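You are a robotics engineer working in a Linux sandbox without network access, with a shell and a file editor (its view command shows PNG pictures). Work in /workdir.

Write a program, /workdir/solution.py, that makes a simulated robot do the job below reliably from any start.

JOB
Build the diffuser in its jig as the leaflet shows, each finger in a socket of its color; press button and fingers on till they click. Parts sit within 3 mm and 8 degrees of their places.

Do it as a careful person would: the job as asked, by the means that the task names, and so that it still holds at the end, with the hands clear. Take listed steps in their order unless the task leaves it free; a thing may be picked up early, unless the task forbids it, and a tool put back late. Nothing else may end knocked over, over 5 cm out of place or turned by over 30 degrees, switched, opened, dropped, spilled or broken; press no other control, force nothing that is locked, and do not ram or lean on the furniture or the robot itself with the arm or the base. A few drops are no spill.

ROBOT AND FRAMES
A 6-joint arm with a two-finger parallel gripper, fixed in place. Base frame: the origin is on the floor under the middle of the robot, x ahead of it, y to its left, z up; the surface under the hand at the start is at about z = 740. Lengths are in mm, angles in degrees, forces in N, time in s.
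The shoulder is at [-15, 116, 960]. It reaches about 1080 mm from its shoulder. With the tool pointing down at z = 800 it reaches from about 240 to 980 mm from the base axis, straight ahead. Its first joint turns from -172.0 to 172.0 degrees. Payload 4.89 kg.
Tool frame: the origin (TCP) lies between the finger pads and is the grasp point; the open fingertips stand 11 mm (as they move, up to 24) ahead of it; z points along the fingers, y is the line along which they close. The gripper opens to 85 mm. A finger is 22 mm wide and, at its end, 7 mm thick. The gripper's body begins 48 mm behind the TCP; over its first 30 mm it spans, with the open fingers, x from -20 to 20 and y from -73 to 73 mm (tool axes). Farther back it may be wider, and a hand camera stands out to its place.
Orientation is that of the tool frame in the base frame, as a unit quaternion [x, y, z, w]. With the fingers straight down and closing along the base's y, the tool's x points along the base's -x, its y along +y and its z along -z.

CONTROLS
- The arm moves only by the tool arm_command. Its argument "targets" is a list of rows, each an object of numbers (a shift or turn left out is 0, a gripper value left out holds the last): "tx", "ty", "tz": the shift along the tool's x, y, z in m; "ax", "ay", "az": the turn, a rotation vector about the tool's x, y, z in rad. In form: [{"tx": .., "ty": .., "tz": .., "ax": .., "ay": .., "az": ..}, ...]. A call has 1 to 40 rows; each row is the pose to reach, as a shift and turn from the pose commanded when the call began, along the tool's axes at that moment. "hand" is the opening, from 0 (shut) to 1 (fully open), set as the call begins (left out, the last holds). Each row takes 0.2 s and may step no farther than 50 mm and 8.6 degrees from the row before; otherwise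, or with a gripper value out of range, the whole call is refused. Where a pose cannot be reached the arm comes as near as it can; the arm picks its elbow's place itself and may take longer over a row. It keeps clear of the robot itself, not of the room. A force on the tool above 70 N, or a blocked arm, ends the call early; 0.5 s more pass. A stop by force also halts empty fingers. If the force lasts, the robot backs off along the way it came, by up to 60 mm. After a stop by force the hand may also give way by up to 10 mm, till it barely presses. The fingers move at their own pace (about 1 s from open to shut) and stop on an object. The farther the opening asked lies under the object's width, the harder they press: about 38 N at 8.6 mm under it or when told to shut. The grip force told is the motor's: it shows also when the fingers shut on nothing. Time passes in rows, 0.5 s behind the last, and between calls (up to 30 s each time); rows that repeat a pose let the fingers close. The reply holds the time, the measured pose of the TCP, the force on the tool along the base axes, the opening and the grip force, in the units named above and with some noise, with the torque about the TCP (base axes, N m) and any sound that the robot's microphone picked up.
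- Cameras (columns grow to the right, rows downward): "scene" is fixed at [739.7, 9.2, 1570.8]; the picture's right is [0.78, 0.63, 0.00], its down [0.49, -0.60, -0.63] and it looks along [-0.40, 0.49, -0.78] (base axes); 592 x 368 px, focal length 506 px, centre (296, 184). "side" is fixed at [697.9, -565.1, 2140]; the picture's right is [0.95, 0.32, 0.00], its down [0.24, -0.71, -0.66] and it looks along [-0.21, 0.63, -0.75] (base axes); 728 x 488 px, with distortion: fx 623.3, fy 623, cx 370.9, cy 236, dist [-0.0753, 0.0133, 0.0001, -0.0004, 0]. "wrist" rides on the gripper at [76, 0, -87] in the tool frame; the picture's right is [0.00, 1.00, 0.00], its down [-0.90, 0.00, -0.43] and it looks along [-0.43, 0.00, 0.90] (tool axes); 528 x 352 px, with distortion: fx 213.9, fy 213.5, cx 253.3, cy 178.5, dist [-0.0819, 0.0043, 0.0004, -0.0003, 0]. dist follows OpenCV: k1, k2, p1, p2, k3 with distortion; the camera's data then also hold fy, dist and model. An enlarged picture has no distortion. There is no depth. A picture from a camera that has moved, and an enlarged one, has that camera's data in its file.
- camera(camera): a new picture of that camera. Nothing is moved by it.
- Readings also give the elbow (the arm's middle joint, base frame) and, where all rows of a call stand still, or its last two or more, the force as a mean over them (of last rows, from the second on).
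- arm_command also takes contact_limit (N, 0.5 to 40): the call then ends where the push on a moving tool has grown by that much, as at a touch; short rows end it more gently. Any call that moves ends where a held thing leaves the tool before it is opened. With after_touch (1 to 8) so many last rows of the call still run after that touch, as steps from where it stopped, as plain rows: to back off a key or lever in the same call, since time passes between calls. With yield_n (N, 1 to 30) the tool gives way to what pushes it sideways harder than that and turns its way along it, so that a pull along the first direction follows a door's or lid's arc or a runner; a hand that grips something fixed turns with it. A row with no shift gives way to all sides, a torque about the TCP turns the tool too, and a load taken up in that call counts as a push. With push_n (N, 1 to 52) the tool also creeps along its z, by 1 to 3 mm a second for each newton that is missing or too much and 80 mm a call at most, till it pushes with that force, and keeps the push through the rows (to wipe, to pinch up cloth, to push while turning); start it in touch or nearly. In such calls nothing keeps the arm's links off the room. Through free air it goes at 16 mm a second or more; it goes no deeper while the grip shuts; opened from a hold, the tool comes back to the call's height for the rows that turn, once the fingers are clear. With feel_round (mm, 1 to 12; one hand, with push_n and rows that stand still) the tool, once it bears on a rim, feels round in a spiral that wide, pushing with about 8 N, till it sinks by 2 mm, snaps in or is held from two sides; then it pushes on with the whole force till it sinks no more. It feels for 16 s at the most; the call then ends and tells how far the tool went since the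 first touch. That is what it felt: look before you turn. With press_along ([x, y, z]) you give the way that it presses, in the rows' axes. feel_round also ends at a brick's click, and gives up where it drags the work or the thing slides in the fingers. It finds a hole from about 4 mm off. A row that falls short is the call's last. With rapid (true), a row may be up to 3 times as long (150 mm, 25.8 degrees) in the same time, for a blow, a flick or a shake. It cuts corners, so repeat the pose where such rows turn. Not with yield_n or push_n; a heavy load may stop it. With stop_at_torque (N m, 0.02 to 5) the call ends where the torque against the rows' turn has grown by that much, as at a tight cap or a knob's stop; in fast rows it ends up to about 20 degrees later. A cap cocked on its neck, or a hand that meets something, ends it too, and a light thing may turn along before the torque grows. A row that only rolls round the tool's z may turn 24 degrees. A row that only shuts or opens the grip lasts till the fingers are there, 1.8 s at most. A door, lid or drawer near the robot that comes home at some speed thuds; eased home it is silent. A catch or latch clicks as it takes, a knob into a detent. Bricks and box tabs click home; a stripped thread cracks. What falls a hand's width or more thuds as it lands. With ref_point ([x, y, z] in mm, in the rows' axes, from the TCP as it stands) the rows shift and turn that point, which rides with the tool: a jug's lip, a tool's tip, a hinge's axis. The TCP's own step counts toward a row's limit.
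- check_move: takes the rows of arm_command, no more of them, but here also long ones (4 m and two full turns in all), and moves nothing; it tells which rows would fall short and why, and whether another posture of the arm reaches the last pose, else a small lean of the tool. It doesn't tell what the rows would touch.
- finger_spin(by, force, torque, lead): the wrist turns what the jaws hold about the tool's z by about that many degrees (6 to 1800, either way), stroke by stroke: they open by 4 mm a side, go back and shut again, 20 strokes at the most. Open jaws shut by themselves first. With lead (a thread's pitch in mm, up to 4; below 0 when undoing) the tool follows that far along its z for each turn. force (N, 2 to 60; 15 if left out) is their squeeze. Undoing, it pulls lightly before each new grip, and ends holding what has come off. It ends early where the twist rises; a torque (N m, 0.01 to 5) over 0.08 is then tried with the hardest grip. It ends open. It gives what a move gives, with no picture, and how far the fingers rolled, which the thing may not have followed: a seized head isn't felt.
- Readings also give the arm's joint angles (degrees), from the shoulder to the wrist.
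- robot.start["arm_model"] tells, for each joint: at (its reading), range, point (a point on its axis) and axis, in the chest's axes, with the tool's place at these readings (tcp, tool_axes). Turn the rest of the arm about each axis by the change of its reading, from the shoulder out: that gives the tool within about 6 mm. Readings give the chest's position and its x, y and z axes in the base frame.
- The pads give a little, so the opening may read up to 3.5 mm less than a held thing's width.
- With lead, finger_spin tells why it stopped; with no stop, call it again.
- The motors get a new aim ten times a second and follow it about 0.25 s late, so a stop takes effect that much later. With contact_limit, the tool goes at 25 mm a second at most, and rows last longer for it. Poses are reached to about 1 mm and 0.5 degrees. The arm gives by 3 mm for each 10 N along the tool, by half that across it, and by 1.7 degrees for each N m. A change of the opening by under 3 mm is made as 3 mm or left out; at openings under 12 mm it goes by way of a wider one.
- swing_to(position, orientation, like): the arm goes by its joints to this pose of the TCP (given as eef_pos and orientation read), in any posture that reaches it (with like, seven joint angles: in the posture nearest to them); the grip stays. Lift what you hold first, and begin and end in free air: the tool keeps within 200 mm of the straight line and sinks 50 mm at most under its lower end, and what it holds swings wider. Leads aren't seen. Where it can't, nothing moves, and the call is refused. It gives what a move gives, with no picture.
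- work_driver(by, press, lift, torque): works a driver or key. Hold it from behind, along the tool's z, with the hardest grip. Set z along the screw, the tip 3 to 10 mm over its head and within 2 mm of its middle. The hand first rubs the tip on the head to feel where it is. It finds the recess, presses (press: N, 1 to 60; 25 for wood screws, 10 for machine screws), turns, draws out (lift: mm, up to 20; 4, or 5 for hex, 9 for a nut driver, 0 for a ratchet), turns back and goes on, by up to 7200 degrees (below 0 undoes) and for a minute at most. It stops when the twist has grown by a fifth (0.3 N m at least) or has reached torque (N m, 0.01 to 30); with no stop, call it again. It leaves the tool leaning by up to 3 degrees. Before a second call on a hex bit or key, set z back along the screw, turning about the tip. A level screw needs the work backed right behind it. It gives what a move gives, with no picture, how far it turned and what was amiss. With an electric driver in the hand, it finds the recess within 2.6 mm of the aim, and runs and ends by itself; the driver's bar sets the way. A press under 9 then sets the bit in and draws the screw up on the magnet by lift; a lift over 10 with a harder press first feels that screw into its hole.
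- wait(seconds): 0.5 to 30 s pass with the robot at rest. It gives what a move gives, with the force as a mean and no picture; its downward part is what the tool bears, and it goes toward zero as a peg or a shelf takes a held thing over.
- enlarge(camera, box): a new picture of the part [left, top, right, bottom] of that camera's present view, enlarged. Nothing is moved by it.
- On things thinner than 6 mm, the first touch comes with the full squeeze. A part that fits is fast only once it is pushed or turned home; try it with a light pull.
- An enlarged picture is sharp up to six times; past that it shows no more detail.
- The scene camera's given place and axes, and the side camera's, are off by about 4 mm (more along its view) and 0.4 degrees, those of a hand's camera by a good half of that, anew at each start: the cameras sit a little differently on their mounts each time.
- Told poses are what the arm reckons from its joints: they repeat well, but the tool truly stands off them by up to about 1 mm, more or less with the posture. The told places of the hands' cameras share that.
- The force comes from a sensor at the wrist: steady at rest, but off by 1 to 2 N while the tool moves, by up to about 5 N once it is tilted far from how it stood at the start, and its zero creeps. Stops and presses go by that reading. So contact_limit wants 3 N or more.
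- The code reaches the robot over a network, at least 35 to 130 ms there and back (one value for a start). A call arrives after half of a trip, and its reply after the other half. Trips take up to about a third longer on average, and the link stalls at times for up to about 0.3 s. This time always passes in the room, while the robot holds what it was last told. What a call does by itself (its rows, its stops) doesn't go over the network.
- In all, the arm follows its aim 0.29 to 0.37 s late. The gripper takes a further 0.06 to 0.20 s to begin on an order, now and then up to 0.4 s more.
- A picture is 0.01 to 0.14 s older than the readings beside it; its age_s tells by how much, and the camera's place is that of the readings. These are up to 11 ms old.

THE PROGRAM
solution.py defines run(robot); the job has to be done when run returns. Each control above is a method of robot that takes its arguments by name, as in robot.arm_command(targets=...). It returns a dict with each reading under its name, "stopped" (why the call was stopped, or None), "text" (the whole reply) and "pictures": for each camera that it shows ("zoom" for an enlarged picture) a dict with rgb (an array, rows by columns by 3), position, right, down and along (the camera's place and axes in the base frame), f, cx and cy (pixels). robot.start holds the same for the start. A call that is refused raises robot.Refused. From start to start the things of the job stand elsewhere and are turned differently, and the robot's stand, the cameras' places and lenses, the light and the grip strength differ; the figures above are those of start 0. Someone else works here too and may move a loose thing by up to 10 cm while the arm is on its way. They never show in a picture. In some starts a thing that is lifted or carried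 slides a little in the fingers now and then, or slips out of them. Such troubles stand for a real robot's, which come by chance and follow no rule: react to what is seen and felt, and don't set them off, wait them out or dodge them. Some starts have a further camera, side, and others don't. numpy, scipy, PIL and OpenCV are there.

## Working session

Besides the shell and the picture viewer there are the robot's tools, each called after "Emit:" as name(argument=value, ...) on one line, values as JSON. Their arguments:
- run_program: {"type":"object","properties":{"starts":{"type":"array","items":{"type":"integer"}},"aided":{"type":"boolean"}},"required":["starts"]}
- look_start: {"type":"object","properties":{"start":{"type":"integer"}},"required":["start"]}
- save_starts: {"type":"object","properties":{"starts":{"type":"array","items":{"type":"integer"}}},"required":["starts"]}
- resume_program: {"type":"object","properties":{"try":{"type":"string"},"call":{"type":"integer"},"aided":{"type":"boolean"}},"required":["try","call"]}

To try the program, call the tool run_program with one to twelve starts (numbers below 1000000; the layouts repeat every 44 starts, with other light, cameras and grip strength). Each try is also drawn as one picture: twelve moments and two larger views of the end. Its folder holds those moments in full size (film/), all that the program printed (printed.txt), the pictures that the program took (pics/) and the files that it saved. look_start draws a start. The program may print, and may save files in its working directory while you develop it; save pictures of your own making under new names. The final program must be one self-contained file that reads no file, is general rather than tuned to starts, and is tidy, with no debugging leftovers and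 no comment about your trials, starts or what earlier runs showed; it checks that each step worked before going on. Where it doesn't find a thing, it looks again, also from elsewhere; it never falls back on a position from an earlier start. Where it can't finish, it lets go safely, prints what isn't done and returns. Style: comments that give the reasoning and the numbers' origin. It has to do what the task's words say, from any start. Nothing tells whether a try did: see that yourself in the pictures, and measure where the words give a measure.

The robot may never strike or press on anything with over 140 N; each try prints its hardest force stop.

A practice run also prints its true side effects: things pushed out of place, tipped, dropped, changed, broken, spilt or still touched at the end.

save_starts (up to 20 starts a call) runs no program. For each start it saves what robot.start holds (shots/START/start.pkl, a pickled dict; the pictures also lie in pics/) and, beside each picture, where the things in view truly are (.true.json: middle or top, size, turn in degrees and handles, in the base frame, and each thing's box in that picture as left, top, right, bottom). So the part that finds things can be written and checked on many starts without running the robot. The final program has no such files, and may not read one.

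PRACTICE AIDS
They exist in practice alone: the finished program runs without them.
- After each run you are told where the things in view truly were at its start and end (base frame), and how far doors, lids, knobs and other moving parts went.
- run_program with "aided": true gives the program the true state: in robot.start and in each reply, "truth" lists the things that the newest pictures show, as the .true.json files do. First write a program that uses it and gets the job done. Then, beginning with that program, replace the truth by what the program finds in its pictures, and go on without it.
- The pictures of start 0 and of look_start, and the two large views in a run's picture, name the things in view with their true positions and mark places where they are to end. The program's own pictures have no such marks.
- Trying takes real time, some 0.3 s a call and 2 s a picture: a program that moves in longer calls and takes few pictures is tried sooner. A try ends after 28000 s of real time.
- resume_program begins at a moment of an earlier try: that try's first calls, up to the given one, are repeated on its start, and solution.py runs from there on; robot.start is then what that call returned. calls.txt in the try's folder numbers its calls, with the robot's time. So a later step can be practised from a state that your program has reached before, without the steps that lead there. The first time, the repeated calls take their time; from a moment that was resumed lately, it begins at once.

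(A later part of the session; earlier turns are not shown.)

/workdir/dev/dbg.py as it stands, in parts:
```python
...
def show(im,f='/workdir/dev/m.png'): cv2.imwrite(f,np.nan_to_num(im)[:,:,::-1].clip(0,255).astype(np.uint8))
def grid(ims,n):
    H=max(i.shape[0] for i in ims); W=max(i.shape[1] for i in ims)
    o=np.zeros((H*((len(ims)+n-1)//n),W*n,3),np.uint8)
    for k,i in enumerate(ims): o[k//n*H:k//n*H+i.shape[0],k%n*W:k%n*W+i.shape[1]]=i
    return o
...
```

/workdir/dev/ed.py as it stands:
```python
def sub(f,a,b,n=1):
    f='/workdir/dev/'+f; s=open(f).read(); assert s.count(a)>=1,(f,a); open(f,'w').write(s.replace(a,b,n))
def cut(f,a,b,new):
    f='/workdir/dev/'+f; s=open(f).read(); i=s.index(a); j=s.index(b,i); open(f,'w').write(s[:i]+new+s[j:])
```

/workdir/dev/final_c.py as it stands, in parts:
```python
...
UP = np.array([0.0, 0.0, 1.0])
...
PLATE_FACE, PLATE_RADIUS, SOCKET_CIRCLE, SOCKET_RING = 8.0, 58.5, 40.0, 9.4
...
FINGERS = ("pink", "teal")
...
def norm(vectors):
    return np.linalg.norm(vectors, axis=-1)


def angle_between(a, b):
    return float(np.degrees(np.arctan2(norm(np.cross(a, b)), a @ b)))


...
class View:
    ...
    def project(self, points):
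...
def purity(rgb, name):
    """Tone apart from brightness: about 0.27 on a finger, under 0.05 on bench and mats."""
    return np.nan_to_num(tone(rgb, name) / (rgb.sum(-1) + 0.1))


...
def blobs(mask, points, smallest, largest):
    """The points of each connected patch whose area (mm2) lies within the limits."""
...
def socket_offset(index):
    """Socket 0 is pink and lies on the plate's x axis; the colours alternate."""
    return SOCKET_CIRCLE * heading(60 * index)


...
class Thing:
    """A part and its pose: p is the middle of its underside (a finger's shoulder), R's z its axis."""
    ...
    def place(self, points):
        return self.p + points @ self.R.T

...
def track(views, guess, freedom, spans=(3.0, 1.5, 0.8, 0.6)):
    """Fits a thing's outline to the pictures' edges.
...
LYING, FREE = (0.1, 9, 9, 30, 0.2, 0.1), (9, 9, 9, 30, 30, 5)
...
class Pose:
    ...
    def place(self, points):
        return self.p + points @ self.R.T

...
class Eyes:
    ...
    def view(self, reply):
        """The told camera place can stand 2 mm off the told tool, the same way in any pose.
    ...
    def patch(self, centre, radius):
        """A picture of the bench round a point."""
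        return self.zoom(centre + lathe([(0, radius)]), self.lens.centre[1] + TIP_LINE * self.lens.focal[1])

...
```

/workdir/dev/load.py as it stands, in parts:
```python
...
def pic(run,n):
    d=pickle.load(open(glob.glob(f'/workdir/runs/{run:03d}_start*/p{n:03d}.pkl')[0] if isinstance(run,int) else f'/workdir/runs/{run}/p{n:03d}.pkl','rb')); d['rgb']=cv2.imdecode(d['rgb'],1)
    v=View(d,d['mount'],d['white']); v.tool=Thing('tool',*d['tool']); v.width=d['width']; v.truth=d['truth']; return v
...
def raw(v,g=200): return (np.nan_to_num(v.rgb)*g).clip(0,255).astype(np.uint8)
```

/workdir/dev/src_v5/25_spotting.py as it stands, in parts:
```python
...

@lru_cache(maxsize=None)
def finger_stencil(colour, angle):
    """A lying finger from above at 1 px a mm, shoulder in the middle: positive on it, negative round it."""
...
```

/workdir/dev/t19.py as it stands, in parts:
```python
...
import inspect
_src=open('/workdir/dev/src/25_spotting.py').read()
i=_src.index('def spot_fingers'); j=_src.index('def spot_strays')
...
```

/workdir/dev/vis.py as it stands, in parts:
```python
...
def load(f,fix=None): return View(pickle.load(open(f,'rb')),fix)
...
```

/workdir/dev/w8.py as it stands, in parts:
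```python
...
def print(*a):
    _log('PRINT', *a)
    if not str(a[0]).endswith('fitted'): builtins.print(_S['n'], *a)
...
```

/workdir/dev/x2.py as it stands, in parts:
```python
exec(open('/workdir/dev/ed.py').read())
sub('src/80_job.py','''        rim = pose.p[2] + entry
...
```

Emit:
run_program(starts=[2001,2002,2003,2004,2006,2007,2009,2010,2011,2012], aided=true)

```text
start 2001: the program ran to its end; ended at 114 s after 68 calls; force stops 0; side effects: none; picture: runs/047_start2001/film.png
truly, at the start (base frame, mm): air baffle middle [389.0, 843.0, 752.0], turned -60.0 degrees; face plate middle [302.0, 469.0, 751.0], turned -108.0 degrees; center button middle [487.0, 727.0, 749.0], turned 33.0 degrees; long finger middle [266.0, 729.0, 747.0], turned 57.0 degrees; long finger middle [558.0, 700.0, 747.0], turned 17.0 degrees; long finger middle [361.0, 674.0, 747.0], turned 45.0 degrees; short finger middle [641.0, 532.0, 747.0], turned 175.0 degrees; short finger middle [215.0, 629.0, 747.0], turned -75.0 degrees; short finger middle [583.0, 654.0, 747.0], turned -73.0 degrees; small roller middle [91.0, 810.0, 771.0], turned -45.0 degrees; heat dial middle [135.0, 766.0, 748.0], turned -5.0 degrees; lamp lens middle [179.0, 722.0, 753.0], turned -45.0 degrees; pin tub middle [24.0, 862.0, 757.0], turned -45.0 degrees; small roller middle [186.0, 817.0, 771.0], turned -45.0 degrees
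truly, at the end (base frame, mm): air baffle middle [456.0, 626.0, 809.0], turned -131.0 degrees; face plate middle [362.0, 535.0, 751.0], turned -108.0 degrees; center button middle [487.0, 727.0, 749.0], turned 33.0 degrees; long finger middle [266.0, 729.0, 747.0], turned 57.0 degrees; long finger middle [558.0, 700.0, 747.0], turned 17.0 degrees; long finger middle [361.0, 674.0, 747.0], turned 45.0 degrees; short finger middle [641.0, 532.0, 747.0], turned 175.0 degrees; short finger middle [215.0, 629.0, 747.0], turned -75.0 degrees; short finger middle [583.0, 654.0, 747.0], turned -73.0 degrees; diffuser bowl middle [456.0, 626.0, 796.0], turned -45.0 degrees; red gift box lid flap middle [450.0, 293.0, 741.0], turned to -0.0 degrees (shut 90.0, open 0.0); lamp lens middle [179.0, 722.0, 753.0], turned -45.0 degrees; medium roller middle [229.0, 773.0, 771.0], turned -45.0 degrees; red gift box lid middle [510.0, 232.0, 741.0], turned to -0.0 degrees (shut 90.0, open 0.0); red gift box right lid wing middle [584.0, 311.0, 741.0], turned to 0.0 degrees (shut 90.0, open 0.0); red gift box left lid wing middle [432.0, 158.0, 741.0], turned to 0.0 degrees (shut 90.0, open 0.0)
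truly, parts that move: red gift box right lid wing turns from 90 (shut) to 0 (open) degrees: 0 at the start, 0 to 0 on the way, 0 at the end; red gift box lid flap turns from 90 (shut) to 0 (open) degrees: -0 at the start, -0 to -0 on the way, -0 at the end; red gift box right back ear turns from 90 (shut) to 0 (open) degrees: 0 at the start, 0 to 0 on the way, 0 at the end; red gift box lid turns from 90 (shut) to 0 (open) degrees: -0 at the start, -0 to -0 on the way, -0 at the end; red gift box back wall turns from 90 (shut) to 0 (open) degrees: -0 at the start, -0 to -0 on the way, -0 at the end; red gift box left lid wing turns from 90 (shut) to 0 (open) degrees: 0 at the start, 0 to 0 on the way, 0 at the end
RESULT off 55 r 131 h 11.0 tilt 0

start 2002: the program ran to its end; ended at 137 s after 85 calls; force stops 0; side effects: none; picture: runs/047_start2002/film.png
truly, at the start (base frame, mm): air baffle middle [213.0, 500.0, 752.0], turned -118.0 degrees; face plate middle [400.0, 733.0, 751.0], turned -48.0 degrees; center button middle [348.0, 445.0, 749.0], turned 158.0 degrees; long finger middle [672.0, 403.0, 747.0], turned -57.0 degrees; long finger middle [528.0, 627.0, 747.0], turned -133.0 degrees; long finger middle [296.0, 663.0, 747.0], turned -137.0 degrees; short finger middle [324.0, 333.0, 747.0], turned 160.0 degrees; short finger middle [603.0, 556.0, 747.0], turned 35.0 degrees; short finger middle [300.0, 498.0, 747.0], turned 11.0 degrees; red gift box back wall middle [574.0, 98.0, 741.0], turned to -0.0 degrees (shut 90.0, open 0.0); red gift box right back ear middle [661.0, 181.0, 741.0], turned to 0.0 degrees (shut 90.0, open 0.0); red gift box lid middle [510.0, 162.0, 741.0], turned to -0.0 degrees (shut 90.0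, open 0.0); red gift box right lid wing middle [584.0, 240.0, 741.0], turned to 0.0 degrees (shut 90.0, open 0.0); red gift box middle [641.0, 31.0, 741.0], turned 45.0 degrees; red gift box right side middle [726.0, 116.0, 741.0], turned to -0.0 degrees (shut 90.0, open 0.0); folding brush middle [695.0, 271.0, 750.0], turned -42.0 degrees
truly, at the end (base frame, mm): air baffle middle [456.0, 555.0, 809.0], turned -140.0 degrees; face plate middle [451.0, 571.0, 855.0], turned -46.0 degrees; center button middle [348.0, 445.0, 749.0], turned 158.0 degrees; long finger middle [672.0, 403.0, 747.0], turned -57.0 degrees; long finger middle [528.0, 627.0, 747.0], turned -133.0 degrees; long finger middle [296.0, 663.0, 747.0], turned -137.0 degrees; short finger middle [324.0, 333.0, 747.0], turned 160.0 degrees; short finger middle [603.0, 556.0, 747.0], turned 35.0 degrees; short finger middle [300.0, 498.0, 747.0], turned 11.0 degrees; diffuser bowl middle [456.0, 555.0, 796.0], turned -45.0 degrees; red gift box lid flap middle [450.0, 222.0, 741.0], turned to -0.0 degrees (shut 90.0, open 0.0); lamp lens middle [179.0, 652.0, 753.0], turned -45.0 degrees; medium roller middle [229.0, 703.0, 771.0], turned -45.0 degrees; red gift box lid middle [510.0, 162.0, 741.0], turned to -0.0 degrees (shut 90.0, open 0.0); red gift box right lid wing middle [584.0, 240.0, 741.0], turned to 0.0 degrees (shut 90.0, open 0.0); heat dial middle [135.0, 695.0, 748.0], turned -5.0 degrees
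truly, parts that move: red gift box back wall turns from 90 (shut) to 0 (open) degrees: -0 at the start, -0 to -0 on the way, -0 at the end; red gift box right back ear turns from 90 (shut) to 0 (open) degrees: 0 at the start, 0 to 0 on the way, 0 at the end; red gift box lid turns from 90 (shut) to 0 (open) degrees: -0 at the start, -0 to -0 on the way, -0 at the end; red gift box right lid wing turns from 90 (shut) to 0 (open) degrees: 0 at the start, 0 to 0 on the way, 0 at the end; red gift box right side turns from 90 (shut) to 0 (open) degrees: -0 at the start, -0 to -0 on the way, -0 at the end; red gift box lid flap turns from 90 (shut) to 0 (open) degrees: -0 at the start, -0 to -0 on the way, -0 at the end; red gift box left lid wing turns from 90 (shut) to 0 (open) degrees: 0 at the start, 0 to 0 on the way, 0 at the end
36 trying again: the air baffle is no longer where it was
RESULT off 10 r 17 h 115.0 tilt 20

start 2003: the program ran to its end; ended at 108 s after 67 calls; force stops 0; side effects: none; picture: runs/047_start2003/film.png
truly, at the start (base frame, mm): air baffle middle [301.0, 592.0, 752.0], turned -141.0 degrees; face plate middle [367.0, 820.0, 751.0], turned -54.0 degrees; center button middle [486.0, 848.0, 749.0], turned -81.0 degrees; long finger middle [272.0, 664.0, 747.0], turned 63.0 degrees; long finger middle [639.0, 712.0, 747.0], turned -45.0 degrees; long finger middle [381.0, 562.0, 747.0], turned -1.0 degrees; short finger middle [312.0, 486.0, 747.0], turned -97.0 degrees; short finger middle [466.0, 584.0, 747.0], turned 178.0 degrees; short finger middle [318.0, 659.0, 747.0], turned 45.0 degrees; red gift box left lid wing middle [432.0, 229.0, 741.0], turned to 0.0 degrees (shut 90.0, open 0.0); red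 gift box left back ear middle [491.0, 153.0, 741.0], turned to 0.0 degrees (shut 90.0, open 0.0); red gift box lid middle [510.0, 303.0, 741.0], turned to -0.0 degrees (shut 90.0, open 0.0); red gift box back wall middle [574.0, 239.0, 741.0], turned to -0.0 degrees (shut 90.0, open 0.0); red gift box lid flap middle [450.0, 363.0, 741.0], turned to -0.0 degrees (shut 90.0, open 0.0); red gift box left side middle [556.0, 87.0, 741.0], turned to -0.0 degrees (shut 90.0, open 0.0); red gift box middle [641.0, 172.0, 741.0], turned 45.0 degrees
truly, at the end (base frame, mm): air baffle middle [455.0, 696.0, 809.0], turned -149.0 degrees; face plate middle [375.0, 804.0, 751.0], turned -48.0 degrees; center button middle [486.0, 848.0, 749.0], turned -81.0 degrees; long finger middle [272.0, 664.0, 747.0], turned 63.0 degrees; long finger middle [639.0, 712.0, 747.0], turned -45.0 degrees; long finger middle [381.0, 562.0, 747.0], turned -1.0 degrees; short finger middle [312.0, 486.0, 747.0], turned -97.0 degrees; short finger middle [466.0, 584.0, 747.0], turned 178.0 degrees; short finger middle [318.0, 659.0, 747.0], turned 45.0 degrees; diffuser bowl middle [456.0, 696.0, 796.0], turned -45.0 degrees; red gift box lid flap middle [450.0, 363.0, 741.0], turned to -0.0 degrees (shut 90.0, open 0.0); lamp lens middle [179.0, 793.0, 753.0], turned -45.0 degrees; medium roller middle [229.0, 844.0, 771.0], turned -45.0 degrees; red gift box lid middle [510.0, 303.0, 741.0], turned to -0.0 degrees (shut 90.0, open 0.0); red gift box right lid wing middle [584.0, 382.0, 741.0], turned to 0.0 degrees (shut 90.0, open 0.0); red gift box left lid wing middle [432.0, 229.0, 741.0], turned to 0.0 degrees (shut 90.0, open 0.0)
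truly, parts that move: red gift box left lid wing turns from 90 (shut) to 0 (open) degrees: 0 at the start, 0 to 0 on the way, 0 at the end; red gift box left back ear turns from 90 (shut) to 0 (open) degrees: 0 at the start, 0 to 0 on the way, 0 at the end; red gift box lid turns from 90 (shut) to 0 (open) degrees: -0 at the start, -0 to -0 on the way, -0 at the end; red gift box back wall turns from 90 (shut) to 0 (open) degrees: -0 at the start, -0 to -0 on the way, -0 at the end; red gift box lid flap turns from 90 (shut) to 0 (open) degrees: -0 at the start, -0 to -0 on the way, -0 at the end; red gift box left side turns from 90 (shut) to 0 (open) degrees: -0 at the start, -0 to -0 on the way, -0 at the end; red gift box right lid wing turns from 90 (shut) to 0 (open) degrees: 0 at the start, 0 to 0 on the way, 0 at the end; red gift box right back ear turns from 90 (shut) to 0 (open) degrees: 0 at the start, 0 to 0 on the way, 0 at the end
RESULT off 101 r 135 h 11.0 tilt 0

start 2004: the program ran to its end; ended at 109 s after 66 calls; force stops 0; side effects: none; picture: runs/047_start2004/film.png
truly, at the start (base frame, mm): air baffle middle [94.0, 578.0, 752.0], turned 147.0 degrees; face plate middle [281.0, 727.0, 751.0], turned -136.0 degrees; center button middle [249.0, 555.0, 749.0], turned -172.0 degrees; long finger middle [539.0, 463.0, 747.0], turned -161.0 degrees; long finger middle [150.0, 473.0, 747.0], turned -178.0 degrees; long finger middle [181.0, 591.0, 747.0], turned 178.0 degrees; short finger middle [189.0, 513.0, 747.0], turned 129.0 degrees; short finger middle [331.0, 395.0, 747.0], turned 101.0 degrees; short finger middle [517.0, 420.0, 747.0], turned 95.0 degrees; red gift box right back ear middle [554.0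, 216.0, 741.0], turned to 0.0 degrees (shut 90.0, open 0.0); red gift box back wall middle [468.0, 133.0, 741.0], turned to -0.0 degrees (shut 90.0, open 0.0); red gift box right lid wing middle [478.0, 276.0, 741.0], turned to 0.0 degrees (shut 90.0, open 0.0); red gift box lid middle [404.0, 197.0, 741.0], turned to -0.0 degrees (shut 90.0, open 0.0); folding brush middle [589.0, 306.0, 750.0], turned -42.0 degrees; red gift box right side middle [620.0, 151.0, 741.0], turned to -0.0 degrees (shut 90.0, open 0.0); red gift box middle [535.0, 66.0, 741.0], turned 45.0 degrees
truly, at the end (base frame, mm): air baffle middle [350.0, 589.0, 809.0], turned 124.0 degrees; face plate middle [273.0, 727.0, 751.0], turned 12.0 degrees; center button middle [249.0, 555.0, 749.0], turned -172.0 degrees; long finger middle [539.0, 463.0, 747.0], turned -161.0 degrees; long finger middle [150.0, 473.0, 747.0], turned -178.0 degrees; long finger middle [181.0, 591.0, 747.0], turned 178.0 degrees; short finger middle [189.0, 513.0, 747.0], turned 129.0 degrees; short finger middle [331.0, 395.0, 747.0], turned 101.0 degrees; short finger middle [517.0, 420.0, 747.0], turned 95.0 degrees; diffuser bowl middle [350.0, 590.0, 796.0], turned -45.0 degrees; red gift box lid flap middle [344.0, 257.0, 741.0], turned to -0.0 degrees (shut 90.0, open 0.0); lamp lens middle [72.0, 687.0, 753.0], turned -45.0 degrees; medium roller middle [123.0, 738.0, 771.0], turned -45.0 degrees; red gift box lid middle [404.0, 197.0, 741.0], turned to -0.0 degrees (shut 90.0, open 0.0); red gift box right lid wing middle [478.0, 276.0, 741.0], turned to 0.0 degrees (shut 90.0, open 0.0); red gift box left lid wing middle [326.0, 123.0, 741.0], turned to 0.0 degrees (shut 90.0, open 0.0)
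truly, parts that move: red gift box right back ear turns from 90 (shut) to 0 (open) degrees: 0 at the start, 0 to 0 on the way, 0 at the end; red gift box back wall turns from 90 (shut) to 0 (open) degrees: -0 at the start, -0 to -0 on the way, -0 at the end; red gift box right lid wing turns from 90 (shut) to 0 (open) degrees: 0 at the start, 0 to 0 on the way, 0 at the end; red gift box lid turns from 90 (shut) to 0 (open) degrees: -0 at the start, -0 to -0 on the way, -0 at the end; red gift box right side turns from 90 (shut) to 0 (open) degrees: -0 at the start, -0 to -0 on the way, -0 at the end; red gift box lid flap turns from 90 (shut) to 0 (open) degrees: -0 at the start, -0 to -0 on the way, -0 at the end; red gift box left lid wing turns from 90 (shut) to 0 (open) degrees: 0 at the start, 0 to 0 on the way, 0 at the end
RESULT off 108 r 157 h 11.0 tilt 0

start 2006: the program ran to its end; ended at 105 s after 68 calls; force stops 0; side effects: none; picture: runs/047_start2006/film.png
truly, at the start (base frame, mm): air baffle middle [231.0, 556.0, 752.0], turned -140.0 degrees; face plate middle [350.0, 727.0, 751.0], turned -45.0 degrees; center button middle [337.0, 406.0, 749.0], turned -16.0 degrees; long finger middle [639.0, 421.0, 747.0], turned -156.0 degrees; long finger middle [394.0, 428.0, 747.0], turned -104.0 degrees; long finger middle [548.0, 419.0, 747.0], turned -97.0 degrees; short finger middle [559.0, 565.0, 747.0], turned 151.0 degrees; short finger middle [248.0, 676.0, 747.0], turned 66.0 degrees; short finger middle [334.0, 345.0, 747.0], turned -13.0 degrees; small roller middle [56.0, 775.0, 771.0], turned -45.0 degrees; heat dial middle [99.0, 731.0, 748.0], turned -5.0 degrees; lamp lens middle [143.0, 687.0, 753.0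], turned -45.0 degrees; pin tub middle [-11.0, 827.0, 757.0], turned -45.0 degrees; small roller middle [150.0, 782.0, 771.0], turned -45.0 degrees; medium roller middle [106.0, 826.0, 771.0], turned -45.0 degrees; medium roller middle [194.0, 738.0, 771.0], turned -45.0 degrees
truly, at the end (base frame, mm): air baffle middle [421.0, 590.0, 809.0], turned -154.0 degrees; face plate middle [320.0, 671.0, 751.0], turned -75.0 degrees; center button middle [337.0, 406.0, 749.0], turned -16.0 degrees; long finger middle [639.0, 421.0, 747.0], turned -156.0 degrees; long finger middle [394.0, 428.0, 747.0], turned -104.0 degrees; long finger middle [548.0, 419.0, 747.0], turned -97.0 degrees; short finger middle [559.0, 565.0, 747.0], turned 151.0 degrees; short finger middle [248.0, 676.0, 747.0], turned 66.0 degrees; short finger middle [334.0, 345.0, 747.0], turned -13.0 degrees; diffuser bowl middle [421.0, 590.0, 796.0], turned -44.0 degrees; red gift box lid flap middle [414.0, 257.0, 741.0], turned to -0.0 degrees (shut 90.0, open 0.0); lamp lens middle [143.0, 687.0, 753.0], turned -45.0 degrees; medium roller middle [194.0, 738.0, 771.0], turned -45.0 degrees; red gift box lid middle [475.0, 197.0, 741.0], turned to -0.0 degrees (shut 90.0, open 0.0); red gift box right lid wing middle [549.0, 276.0, 741.0], turned to 0.0 degrees (shut 90.0, open 0.0); red gift box left lid wing middle [396.0, 123.0, 741.0], turned to 0.0 degrees (shut 90.0, open 0.0)
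truly, parts that move: red gift box right lid wing turns from 90 (shut) to 0 (open) degrees: 0 at the start, 0 to 0 on the way, 0 at the end; red gift box lid flap turns from 90 (shut) to 0 (open) degrees: -0 at the start, -0 to -0 on the way, -0 at the end; red gift box right back ear turns from 90 (shut) to 0 (open) degrees: 0 at the start, 0 to 0 on the way, 0 at the end; red gift box lid turns from 90 (shut) to 0 (open) degrees: -0 at the start, -0 to -0 on the way, -0 at the end; red gift box back wall turns from 90 (shut) to 0 (open) degrees: -0 at the start, -0 to -0 on the way, -0 at the end; red gift box left lid wing turns from 90 (shut) to 0 (open) degrees: 0 at the start, 0 to 0 on the way, 0 at the end
RESULT off 47 r 129 h 11.0 tilt 0

start 2007: the program ran to its end; ended at 119 s after 75 calls; force stops 0; side effects: none; picture: runs/047_start2007/film.png
truly, at the start (base frame, mm): air baffle middle [340.0, 573.0, 752.0], turned 73.0 degrees; face plate middle [431.0, 819.0, 751.0], turned -49.0 degrees; center button middle [604.0, 454.0, 749.0], turned -166.0 degrees; long finger middle [312.0, 760.0, 747.0], turned -125.0 degrees; long finger middle [752.0, 569.0, 747.0], turned -142.0 degrees; long finger middle [515.0, 493.0, 747.0], turned -35.0 degrees; short finger middle [463.0, 530.0, 747.0], turned 85.0 degrees; short finger middle [453.0, 468.0, 747.0], turned 76.0 degrees; short finger middle [372.0, 656.0, 747.0], turned 60.0 degrees; red gift box left lid wing middle [502.0, 229.0, 741.0], turned to 0.0 degrees (shut 90.0, open 0.0); red gift box left back ear middle [562.0, 153.0, 741.0], turned to 0.0 degrees (shut 90.0, open 0.0); red gift box lid middle [581.0, 303.0, 741.0], turned to -0.0 degrees (shut 90.0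, open 0.0); red gift box back wall middle [644.0, 239.0, 741.0], turned to -0.0 degrees (shut 90.0, open 0.0); red gift box left side middle [627.0, 87.0, 741.0], turned to -0.0 degrees (shut 90.0, open 0.0); red gift box lid flap middle [520.0, 363.0, 741.0], turned to -0.0 degrees (shut 90.0, open 0.0); red gift box middle [712.0, 172.0, 741.0], turned 45.0 degrees
truly, at the end (base frame, mm): air baffle middle [526.0, 696.0, 809.0], turned 70.0 degrees; face plate middle [472.0, 816.0, 751.0], turned -44.0 degrees; center button middle [604.0, 454.0, 749.0], turned -166.0 degrees; long finger middle [312.0, 760.0, 747.0], turned -125.0 degrees; long finger middle [752.0, 569.0, 747.0], turned -142.0 degrees; long finger middle [515.0, 493.0, 747.0], turned -35.0 degrees; short finger middle [463.0, 530.0, 747.0], turned 85.0 degrees; short finger middle [453.0, 468.0, 747.0], turned 76.0 degrees; short finger middle [372.0, 656.0, 747.0], turned 60.0 degrees; diffuser bowl middle [527.0, 696.0, 796.0], turned -47.0 degrees; red gift box lid flap middle [520.0, 363.0, 741.0], turned to -0.0 degrees (shut 90.0, open 0.0); lamp lens middle [249.0, 793.0, 753.0], turned -45.0 degrees; medium roller middle [300.0, 844.0, 771.0], turned -45.0 degrees; red gift box lid middle [581.0, 303.0, 741.0], turned to -0.0 degrees (shut 90.0, open 0.0); red gift box right lid wing middle [655.0, 382.0, 741.0], turned to 0.0 degrees (shut 90.0, open 0.0); red gift box left lid wing middle [502.0, 229.0, 741.0], turned to 0.0 degrees (shut 90.0, open 0.0)
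truly, parts that move: red gift box left lid wing turns from 90 (shut) to 0 (open) degrees: 0 at the start, 0 to 0 on the way, 0 at the end; red gift box left back ear turns from 90 (shut) to 0 (open) degrees: 0 at the start, 0 to 0 on the way, 0 at the end; red gift box lid turns from 90 (shut) to 0 (open) degrees: -0 at the start, -0 to -0 on the way, -0 at the end; red gift box back wall turns from 90 (shut) to 0 (open) degrees: -0 at the start, -0 to -0 on the way, -0 at the end; red gift box left side turns from 90 (shut) to 0 (open) degrees: -0 at the start, -0 to -0 on the way, -0 at the end; red gift box lid flap turns from 90 (shut) to 0 (open) degrees: -0 at the start, -0 to -0 on the way, -0 at the end; red gift box right lid wing turns from 90 (shut) to 0 (open) degrees: 0 at the start, 0 to 0 on the way, 0 at the end; red gift box right back ear turns from 90 (shut) to 0 (open) degrees: 0 at the start, 0 to 0 on the way, 0 at the end
36 trying again: the air baffle is no longer where it was
RESULT off 33 r 132 h 11.0 tilt 0

start 2009: the program ran to its end; ended at 108 s after 66 calls; force stops 0; side effects: none; picture: runs/047_start2009/film.png
truly, at the start (base frame, mm): air baffle middle [338.0, 560.0, 752.0], turned -176.0 degrees; face plate middle [398.0, 700.0, 751.0], turned -53.0 degrees; center button middle [219.0, 572.0, 749.0], turned -35.0 degrees; long finger middle [410.0, 444.0, 747.0], turned -158.0 degrees; long finger middle [428.0, 505.0, 747.0], turned -152.0 degrees; long finger middle [477.0, 447.0, 747.0], turned 50.0 degrees; short finger middle [714.0, 410.0, 747.0], turned -93.0 degrees; short finger middle [632.0, 561.0, 747.0], turned -59.0 degrees; short finger middle [609.0, 650.0, 747.0], turned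 -16.0 degrees; diffuser bowl middle [491.0, 590.0, 796.0], turned -45.0 degrees; medium roller middle [265.0, 738.0, 771.0], turned -45.0 degrees; lamp lens middle [214.0, 687.0, 753.0], turned -45.0 degrees; large roller middle [316.0, 789.0, 771.0], turned -45.0 degrees; small roller middle [221.0, 782.0, 771.0], turned -45.0 degrees; heat dial middle [170.0, 731.0, 748.0], turned -5.0 degrees; red gift box lid flap middle [485.0, 257.0, 741.0], turned to -0.0 degrees (shut 90.0, open 0.0)
truly, at the end (base frame, mm): air baffle middle [491.0, 590.0, 809.0], turned 174.0 degrees; face plate middle [441.0, 650.0, 799.0], turned -46.0 degrees; center button middle [219.0, 572.0, 749.0], turned -35.0 degrees; long finger middle [410.0, 444.0, 747.0], turned -158.0 degrees; long finger middle [428.0, 505.0, 747.0], turned -152.0 degrees; long finger middle [477.0, 447.0, 747.0], turned 50.0 degrees; short finger middle [714.0, 410.0, 747.0], turned -93.0 degrees; short finger middle [632.0, 561.0, 747.0], turned -59.0 degrees; short finger middle [609.0, 650.0, 747.0], turned -16.0 degrees; diffuser bowl middle [492.0, 590.0, 796.0], turned -45.0 degrees; red gift box lid flap middle [485.0, 257.0, 741.0], turned to -0.0 degrees (shut 90.0, open 0.0); lamp lens middle [214.0, 687.0, 753.0], turned -45.0 degrees; medium roller middle [265.0, 738.0, 771.0], turned -45.0 degrees; red gift box lid middle [545.0, 197.0, 741.0], turned to -0.0 degrees (shut 90.0, open 0.0); red gift box right lid wing middle [620.0, 276.0, 741.0], turned to 0.0 degrees (shut 90.0, open 0.0); red gift box left lid wing middle [467.0, 123.0, 741.0], turned to 0.0 degrees (shut 90.0, open 0.0)
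truly, parts that move: red gift box lid flap turns from 90 (shut) to 0 (open) degrees: -0 at the start, -0 to -0 on the way, -0 at the end; red gift box right lid wing turns from 90 (shut) to 0 (open) degrees: 0 at the start, 0 to 0 on the way, 0 at the end; red gift box right back ear turns from 90 (shut) to 0 (open) degrees: 0 at the start, 0 to 0 on the way, 0 at the end; red gift box lid turns from 90 (shut) to 0 (open) degrees: -0 at the start, -0 to -0 on the way, -0 at the end; red gift box back wall turns from 90 (shut) to 0 (open) degrees: -0 at the start, -0 to -0 on the way, -0 at the end; red gift box left lid wing turns from 90 (shut) to 0 (open) degrees: 0 at the start, 0 to 0 on the way, 0 at the end
RESULT off 85 r 78 h 59.0 tilt 80

start 2010: the program ran to its end; ended at 109 s after 69 calls; force stops 0; side effects: none; picture: runs/047_start2010/film.png
truly, at the start (base frame, mm): air baffle middle [498.0, 471.0, 752.0], turned 140.0 degrees; face plate middle [465.0, 698.0, 751.0], turned 46.0 degrees; center button middle [368.0, 624.0, 749.0], turned 121.0 degrees; long finger middle [449.0, 542.0, 747.0], turned 126.0 degrees; long finger middle [362.0, 440.0, 747.0], turned -179.0 degrees; long finger middle [771.0, 433.0, 747.0], turned -19.0 degrees; short finger middle [578.0, 388.0, 747.0], turned 155.0 degrees; short finger middle [712.0, 390.0, 747.0], turned -7.0 degrees; short finger middle [401.0, 392.0, 747.0], turned 63.0 degrees; red gift box left lid wing middle [538.0, 123.0, 741.0], turned to 0.0 degrees (shut 90.0, open 0.0); red gift box lid flap middle [556.0, 257.0, 741.0], turned to -0.0 degrees (shut 90.0, open 0.0); red gift box lid middle [616.0, 197.0, 741.0], turned to -0.0 degrees (shut 90.0,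 open 0.0); red gift box left back ear middle [597.0, 47.0, 741.0], turned to 0.0 degrees (shut 90.0, open 0.0); red gift box back wall middle [680.0, 133.0, 741.0], turned to -0.0 degrees (shut 90.0, open 0.0); red gift box right lid wing middle [690.0, 276.0, 741.0], turned to 0.0 degrees (shut 90.0, open 0.0)
truly, at the end (base frame, mm): air baffle middle [562.0, 590.0, 809.0], turned 143.0 degrees; face plate middle [533.0, 621.0, 846.0], turned 43.0 degrees; center button middle [368.0, 624.0, 749.0], turned 121.0 degrees; long finger middle [449.0, 542.0, 747.0], turned 126.0 degrees; long finger middle [362.0, 440.0, 747.0], turned -179.0 degrees; long finger middle [771.0, 433.0, 747.0], turned -19.0 degrees; short finger middle [578.0, 388.0, 747.0], turned 155.0 degrees; short finger middle [712.0, 390.0, 747.0], turned -7.0 degrees; short finger middle [401.0, 392.0, 747.0], turned 63.0 degrees; diffuser bowl middle [562.0, 590.0, 796.0], turned -45.0 degrees; red gift box lid flap middle [556.0, 257.0, 741.0], turned to -0.0 degrees (shut 90.0, open 0.0); lamp lens middle [285.0, 687.0, 753.0], turned -45.0 degrees; medium roller middle [336.0, 738.0, 771.0], turned -45.0 degrees; red gift box lid middle [616.0, 197.0, 741.0], turned to -0.0 degrees (shut 90.0, open 0.0); red gift box right lid wing middle [690.0, 276.0, 741.0], turned to 0.0 degrees (shut 90.0, open 0.0); red gift box left lid wing middle [538.0, 123.0, 741.0], turned to 0.0 degrees (shut 90.0, open 0.0)
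truly, parts that move: red gift box left lid wing turns from 90 (shut) to 0 (open) degrees: 0 at the start, 0 to 0 on the way, 0 at the end; red gift box lid flap turns from 90 (shut) to 0 (open) degrees: -0 at the start, -0 to -0 on the way, -0 at the end; red gift box lid turns from 90 (shut) to 0 (open) degrees: -0 at the start, -0 to -0 on the way, -0 at the end; red gift box left back ear turns from 90 (shut) to 0 (open) degrees: 0 at the start, 0 to 0 on the way, 0 at the end; red gift box back wall turns from 90 (shut) to 0 (open) degrees: -0 at the start, -0 to -0 on the way, -0 at the end; red gift box right lid wing turns from 90 (shut) to 0 (open) degrees: 0 at the start, 0 to 0 on the way, 0 at the end; red gift box right back ear turns from 90 (shut) to 0 (open) degrees: 0 at the start, 0 to 0 on the way, 0 at the end
RESULT off 33 r 42 h 106.0 tilt 19

start 2011: the program ran to its end; ended at 105 s after 69 calls; force stops 0; side effects: none; picture: runs/047_start2011/film.png
truly, at the start (base frame, mm): air baffle middle [132.0, 440.0, 752.0], turned 66.0 degrees; face plate middle [238.0, 690.0, 751.0], turned 40.0 degrees; center button middle [234.0, 381.0, 749.0], turned -147.0 degrees; long finger middle [553.0, 474.0, 747.0], turned -59.0 degrees; long finger middle [477.0, 378.0, 747.0], turned 88.0 degrees; long finger middle [280.0, 515.0, 747.0], turned -28.0 degrees; short finger middle [438.0, 644.0, 747.0], turned -160.0 degrees; short finger middle [331.0, 393.0, 747.0], turned -108.0 degrees; short finger middle [213.0, 455.0, 747.0], turned 0.0 degrees; diffuser bowl middle [350.0, 590.0, 796.0], turned -45.0 degrees; lamp lens middle [72.0, 687.0, 753.0], turned -45.0 degrees; medium roller middle [123.0, 738.0,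 771.0], turned -45.0 degrees; red gift box lid flap middle [344.0, 257.0, 741.0], turned to -0.0 degrees (shut 90.0, open 0.0)
truly, at the end (base frame, mm): air baffle middle [350.0, 590.0, 809.0], turned 50.0 degrees; face plate middle [253.0, 676.0, 751.0], turned 37.0 degrees; center button middle [234.0, 381.0, 749.0], turned -147.0 degrees; long finger middle [553.0, 474.0, 747.0], turned -59.0 degrees; long finger middle [477.0, 378.0, 747.0], turned 88.0 degrees; long finger middle [280.0, 515.0, 747.0], turned -28.0 degrees; short finger middle [438.0, 644.0, 747.0], turned -160.0 degrees; short finger middle [331.0, 393.0, 747.0], turned -108.0 degrees; short finger middle [213.0, 455.0, 747.0], turned 0.0 degrees; diffuser bowl middle [350.0, 590.0, 796.0], turned -45.0 degrees; red gift box lid flap middle [344.0, 257.0, 741.0], turned to -0.0 degrees (shut 90.0, open 0.0); lamp lens middle [72.0, 687.0, 753.0], turned -45.0 degrees; medium roller middle [123.0, 738.0, 771.0], turned -45.0 degrees; red gift box lid middle [404.0, 197.0, 741.0], turned to -0.0 degrees (shut 90.0, open 0.0); red gift box right lid wing middle [478.0, 276.0, 741.0], turned to 0.0 degrees (shut 90.0, open 0.0); heat dial middle [29.0, 731.0, 748.0], turned -5.0 degrees
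truly, parts that move: red gift box lid flap turns from 90 (shut) to 0 (open) degrees: -0 at the start, -0 to -0 on the way, -0 at the end; red gift box right lid wing turns from 90 (shut) to 0 (open) degrees: 0 at the start, 0 to 0 on the way, 0 at the end; red gift box lid turns from 90 (shut) to 0 (open) degrees: -0 at the start, -0 to -0 on the way, -0 at the end; red gift box right back ear turns from 90 (shut) to 0 (open) degrees: 0 at the start, 0 to 0 on the way, 0 at the end; red gift box back wall turns from 90 (shut) to 0 (open) degrees: -0 at the start, -0 to -0 on the way, -0 at the end; red gift box left lid wing turns from 90 (shut) to 0 (open) degrees: 0 at the start, 0 to 0 on the way, 0 at the end
RESULT off 96 r 129 h 11.0 tilt 0

start 2012: the program ran to its end; ended at 112 s after 66 calls; force stops 0; side effects: none; picture: runs/047_start2012/film.png
truly, at the start (base frame, mm): air baffle middle [232.0, 739.0, 752.0], turned 74.0 degrees; face plate middle [215.0, 552.0, 751.0], turned 163.0 degrees; center button middle [380.0, 484.0, 749.0], turned -5.0 degrees; long finger middle [538.0, 416.0, 747.0], turned 167.0 degrees; long finger middle [578.0, 497.0, 747.0], turned -5.0 degrees; long finger middle [281.0, 432.0, 747.0], turned -134.0 degrees; short finger middle [370.0, 383.0, 747.0], turned -167.0 degrees; short finger middle [474.0, 585.0, 747.0], turned 15.0 degrees; short finger middle [641.0, 570.0, 747.0], turned 142.0 degrees; red gift box lid flap middle [414.0, 328.0, 741.0], turned to -0.0 degrees (shut 90.0, open 0.0); diffuser bowl middle [421.0, 661.0, 796.0], turned -45.0 degrees; red gift box right lid wing middle [549.0, 346.0, 741.0], turned to 0.0 degrees (shut 90.0, open 0.0); red gift box lid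 middle [475.0, 268.0, 741.0], turned to -0.0 degrees (shut 90.0, open 0.0); red gift box left lid wing middle [396.0, 193.0, 741.0], turned to 0.0 degrees (shut 90.0, open 0.0); folding brush middle [660.0, 377.0, 750.0], turned -42.0 degrees; red gift box back wall middle [538.0, 204.0, 741.0], turned to -0.0 degrees (shut 90.0, open 0.0)
truly, at the end (base frame, mm): air baffle middle [421.0, 662.0, 809.0], turned 31.0 degrees; face plate middle [272.0, 581.0, 751.0], turned 63.0 degrees; center button middle [380.0, 484.0, 749.0], turned -5.0 degrees; long finger middle [538.0, 416.0, 747.0], turned 167.0 degrees; long finger middle [578.0, 497.0, 747.0], turned -5.0 degrees; long finger middle [281.0, 432.0, 747.0], turned -134.0 degrees; short finger middle [370.0, 383.0, 747.0], turned -167.0 degrees; short finger middle [474.0, 585.0, 747.0], turned 15.0 degrees; short finger middle [641.0, 570.0, 747.0], turned 142.0 degrees; diffuser bowl middle [421.0, 661.0, 796.0], turned -45.0 degrees; red gift box lid flap middle [414.0, 328.0, 741.0], turned to -0.0 degrees (shut 90.0, open 0.0); lamp lens middle [143.0, 758.0, 753.0], turned -45.0 degrees; medium roller middle [194.0, 809.0, 771.0], turned -45.0 degrees; red gift box lid middle [475.0, 268.0, 741.0], turned to -0.0 degrees (shut 90.0, open 0.0); red gift box right lid wing middle [549.0, 346.0, 741.0], turned to 0.0 degrees (shut 90.0, open 0.0); red gift box left lid wing middle [396.0, 193.0, 741.0], turned to 0.0 degrees (shut 90.0, open 0.0)
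truly, parts that move: red gift box lid flap turns from 90 (shut) to 0 (open) degrees: -0 at the start, -0 to -0 on the way, -0 at the end; red gift box right lid wing turns from 90 (shut) to 0 (open) degrees: 0 at the start, 0 to 0 on the way, 0 at the end; red gift box lid turns from 90 (shut) to 0 (open) degrees: -0 at the start, -0 to -0 on the way, -0 at the end; red gift box left lid wing turns from 90 (shut) to 0 (open) degrees: 0 at the start, 0 to 0 on the way, 0 at the end; red gift box back wall turns from 90 (shut) to 0 (open) degrees: -0 at the start, -0 to -0 on the way, -0 at the end; red gift box right back ear turns from 90 (shut) to 0 (open) degrees: 0 at the start, 0 to 0 on the way, 0 at the end
RESULT off 59 r 169 h 11.0 tilt 180
```

```bash
cd /workdir/dev; python3 - <<'E'
exec(open('/workdir/dev/ed.py').read())
sub('src/25_spotting.py','''@lru_cache(maxsize=None)
def finger_stencil''','''def spot_leaning_plate(view):
    """A plate at any slant, or None. In any picture its teal rings lie opposite the pink ones."""
    pixels = np.dstack(np.meshgrid(*map(np.arange, view.size))) + 0.5
    pink, teal = (np.reshape([patch.mean(0) for patch in blobs(purity(view.rgb, colour) > 0.1, pixels, 25, 9999)], (-1, 2))
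                  for colour in FINGERS)
    sockets = np.array([socket_offset(k) + PLATE_FACE * UP for k in (0, 2, 4, 3, 5, 1)])
    fits = []
    for three in map(np.array, itertools.combinations(pink, 3) if len(teal) else ()):
        three = three[::1 if np.linalg.det(three[1:] - three[0]) < 0 else -1]      # anticlockwise: seen from its face
        size = norm(three - three.mean(0)).max()
        gaps = norm((2 * three.mean(0) - three)[:, None] - teal)
        if gaps.min(1).max() < 0.3 * size and len(set(gaps.argmin(1))) == 3:      # perspective shifts them a little
            rings = np.r_[three, teal[gaps.argmin(1)]]
            for R, p in zip(*cv2.solvePnPGeneric(sockets, (rings - view.centre) / view.focal, np.eye(3), None,
                                                 flags=cv2.SOLVEPNP_IPPE)[1:3]):
                plate = Thing("plate", view.p + view.R @ p[:, 0], view.R @ cv2.Rodrigues(R)[0])
                fits.append((norm(view.project(plate.place(sockets)) - rings).max() / size, plate))
    return min((fit for fit in fits if fit[0] < 0.08), key=lambda fit: fit[0], default=(0, None))[1]


@lru_cache(maxsize=None)
def finger_stencil''')
E
cat > t40.py <<'E'
exec(open('/workdir/dev/load.py').read())
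ims=[]
for run,n0 in (('047_start2002',-3),('047_start2010',-3),('047_start2009',-3),('047_start2012',-3),('045_start2039',69)):
    fs=[int(f[-7:-4]) for f in sorted(glob.glob(f'/workdir/runs/{run}/p[0-9]*.pkl'))]; fs=fs[n0:] if n0<0 else [n for n in fs if n>n0][:10]
    for n in fs:
        v=pic(run,n); t=[x for x in v.truth if x['name']=='face plate']
        p=spot_leaning_plate(v); s=''
        if p:
            e=track([v],p,FREE); s=f"{(p.middle-t[0]['centre']).round(1)} {angle_between(p.axis,UP):.0f} -> {(e.middle-t[0]['centre']).round(1)} {angle_between(e.axis,UP):.0f} m{e.match:.2f}" if t else str(p.p)
        print(run,n,t and t[0]['tilt'],s)
        if n0<0: ims.append(cv2.resize(raw(v,190),(396,264)))
show(grid(ims,3))
E
python3 t40.py
```

```text
047_start2002 80 20 [-0.4  0.9  0.6] 21 -> [-0.2  0.7  0.2] 20 m1.00
047_start2002 82 20 [-0.3  0.8  0.5] 22 -> [-0.2  0.5  0.2] 20 m1.00
047_start2002 84 20 [-0.5  0.7  0.7] 20 -> [-0.4  0.4  0.2] 20 m1.00
047_start2010 64 19 [0.6 0.2 1.4] 19 -> [0.9 0.  1.1] 19 m1.00
047_start2010 66 19 [0.6 0.5 1.6] 19 -> [0.8 0.3 1. ] 19 m1.00
047_start2010 68 19 [1.1 0.5 0.3] 19 -> [1.1 0.4 0.6] 19 m1.00
047_start2009 61 80 
047_start2009 63 80 [-0.  -0.4  2.3] 80 -> [ 0.2 -0.6 -0.3] 80 m0.95
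047_start2009 65 80 
047_start2012 61 180 [-0.2  0.  13.3] 0 -> [-0.2  0.3 14.1] 0 m1.00
047_start2012 63 180 [-0.   0.4 13. ] 1 -> [ 0.   0.6 13.8] 0 m1.00
047_start2012 65 180 [ 0.3  0.6 13.4] 0 -> [ 0.2  0.6 14.2] 0 m1.00
045_start2039 71 78 
045_start2039 73 78 
045_start2039 75 78 [0.4 0.7 2.8] 78 -> [-0.   0.3  0.1] 78 m0.96
045_start2039 77 78 
045_start2039 79 78 
045_start2039 81 78 
045_start2039 83 78 [-0.1  1.   2.5] 78 -> [-0.2  0.5 -0.1] 77 m0.97
045_start2039 85 78 [308.9  46.1 -98.9] 63 -> [308.4  46.2 -97.1] 61 m1.00
045_start2039 87 78 
045_start2039 89 78 [288.2  73.  -96.6] 60 -> [288.3  73.5 -97.6] 60 m1.00
```

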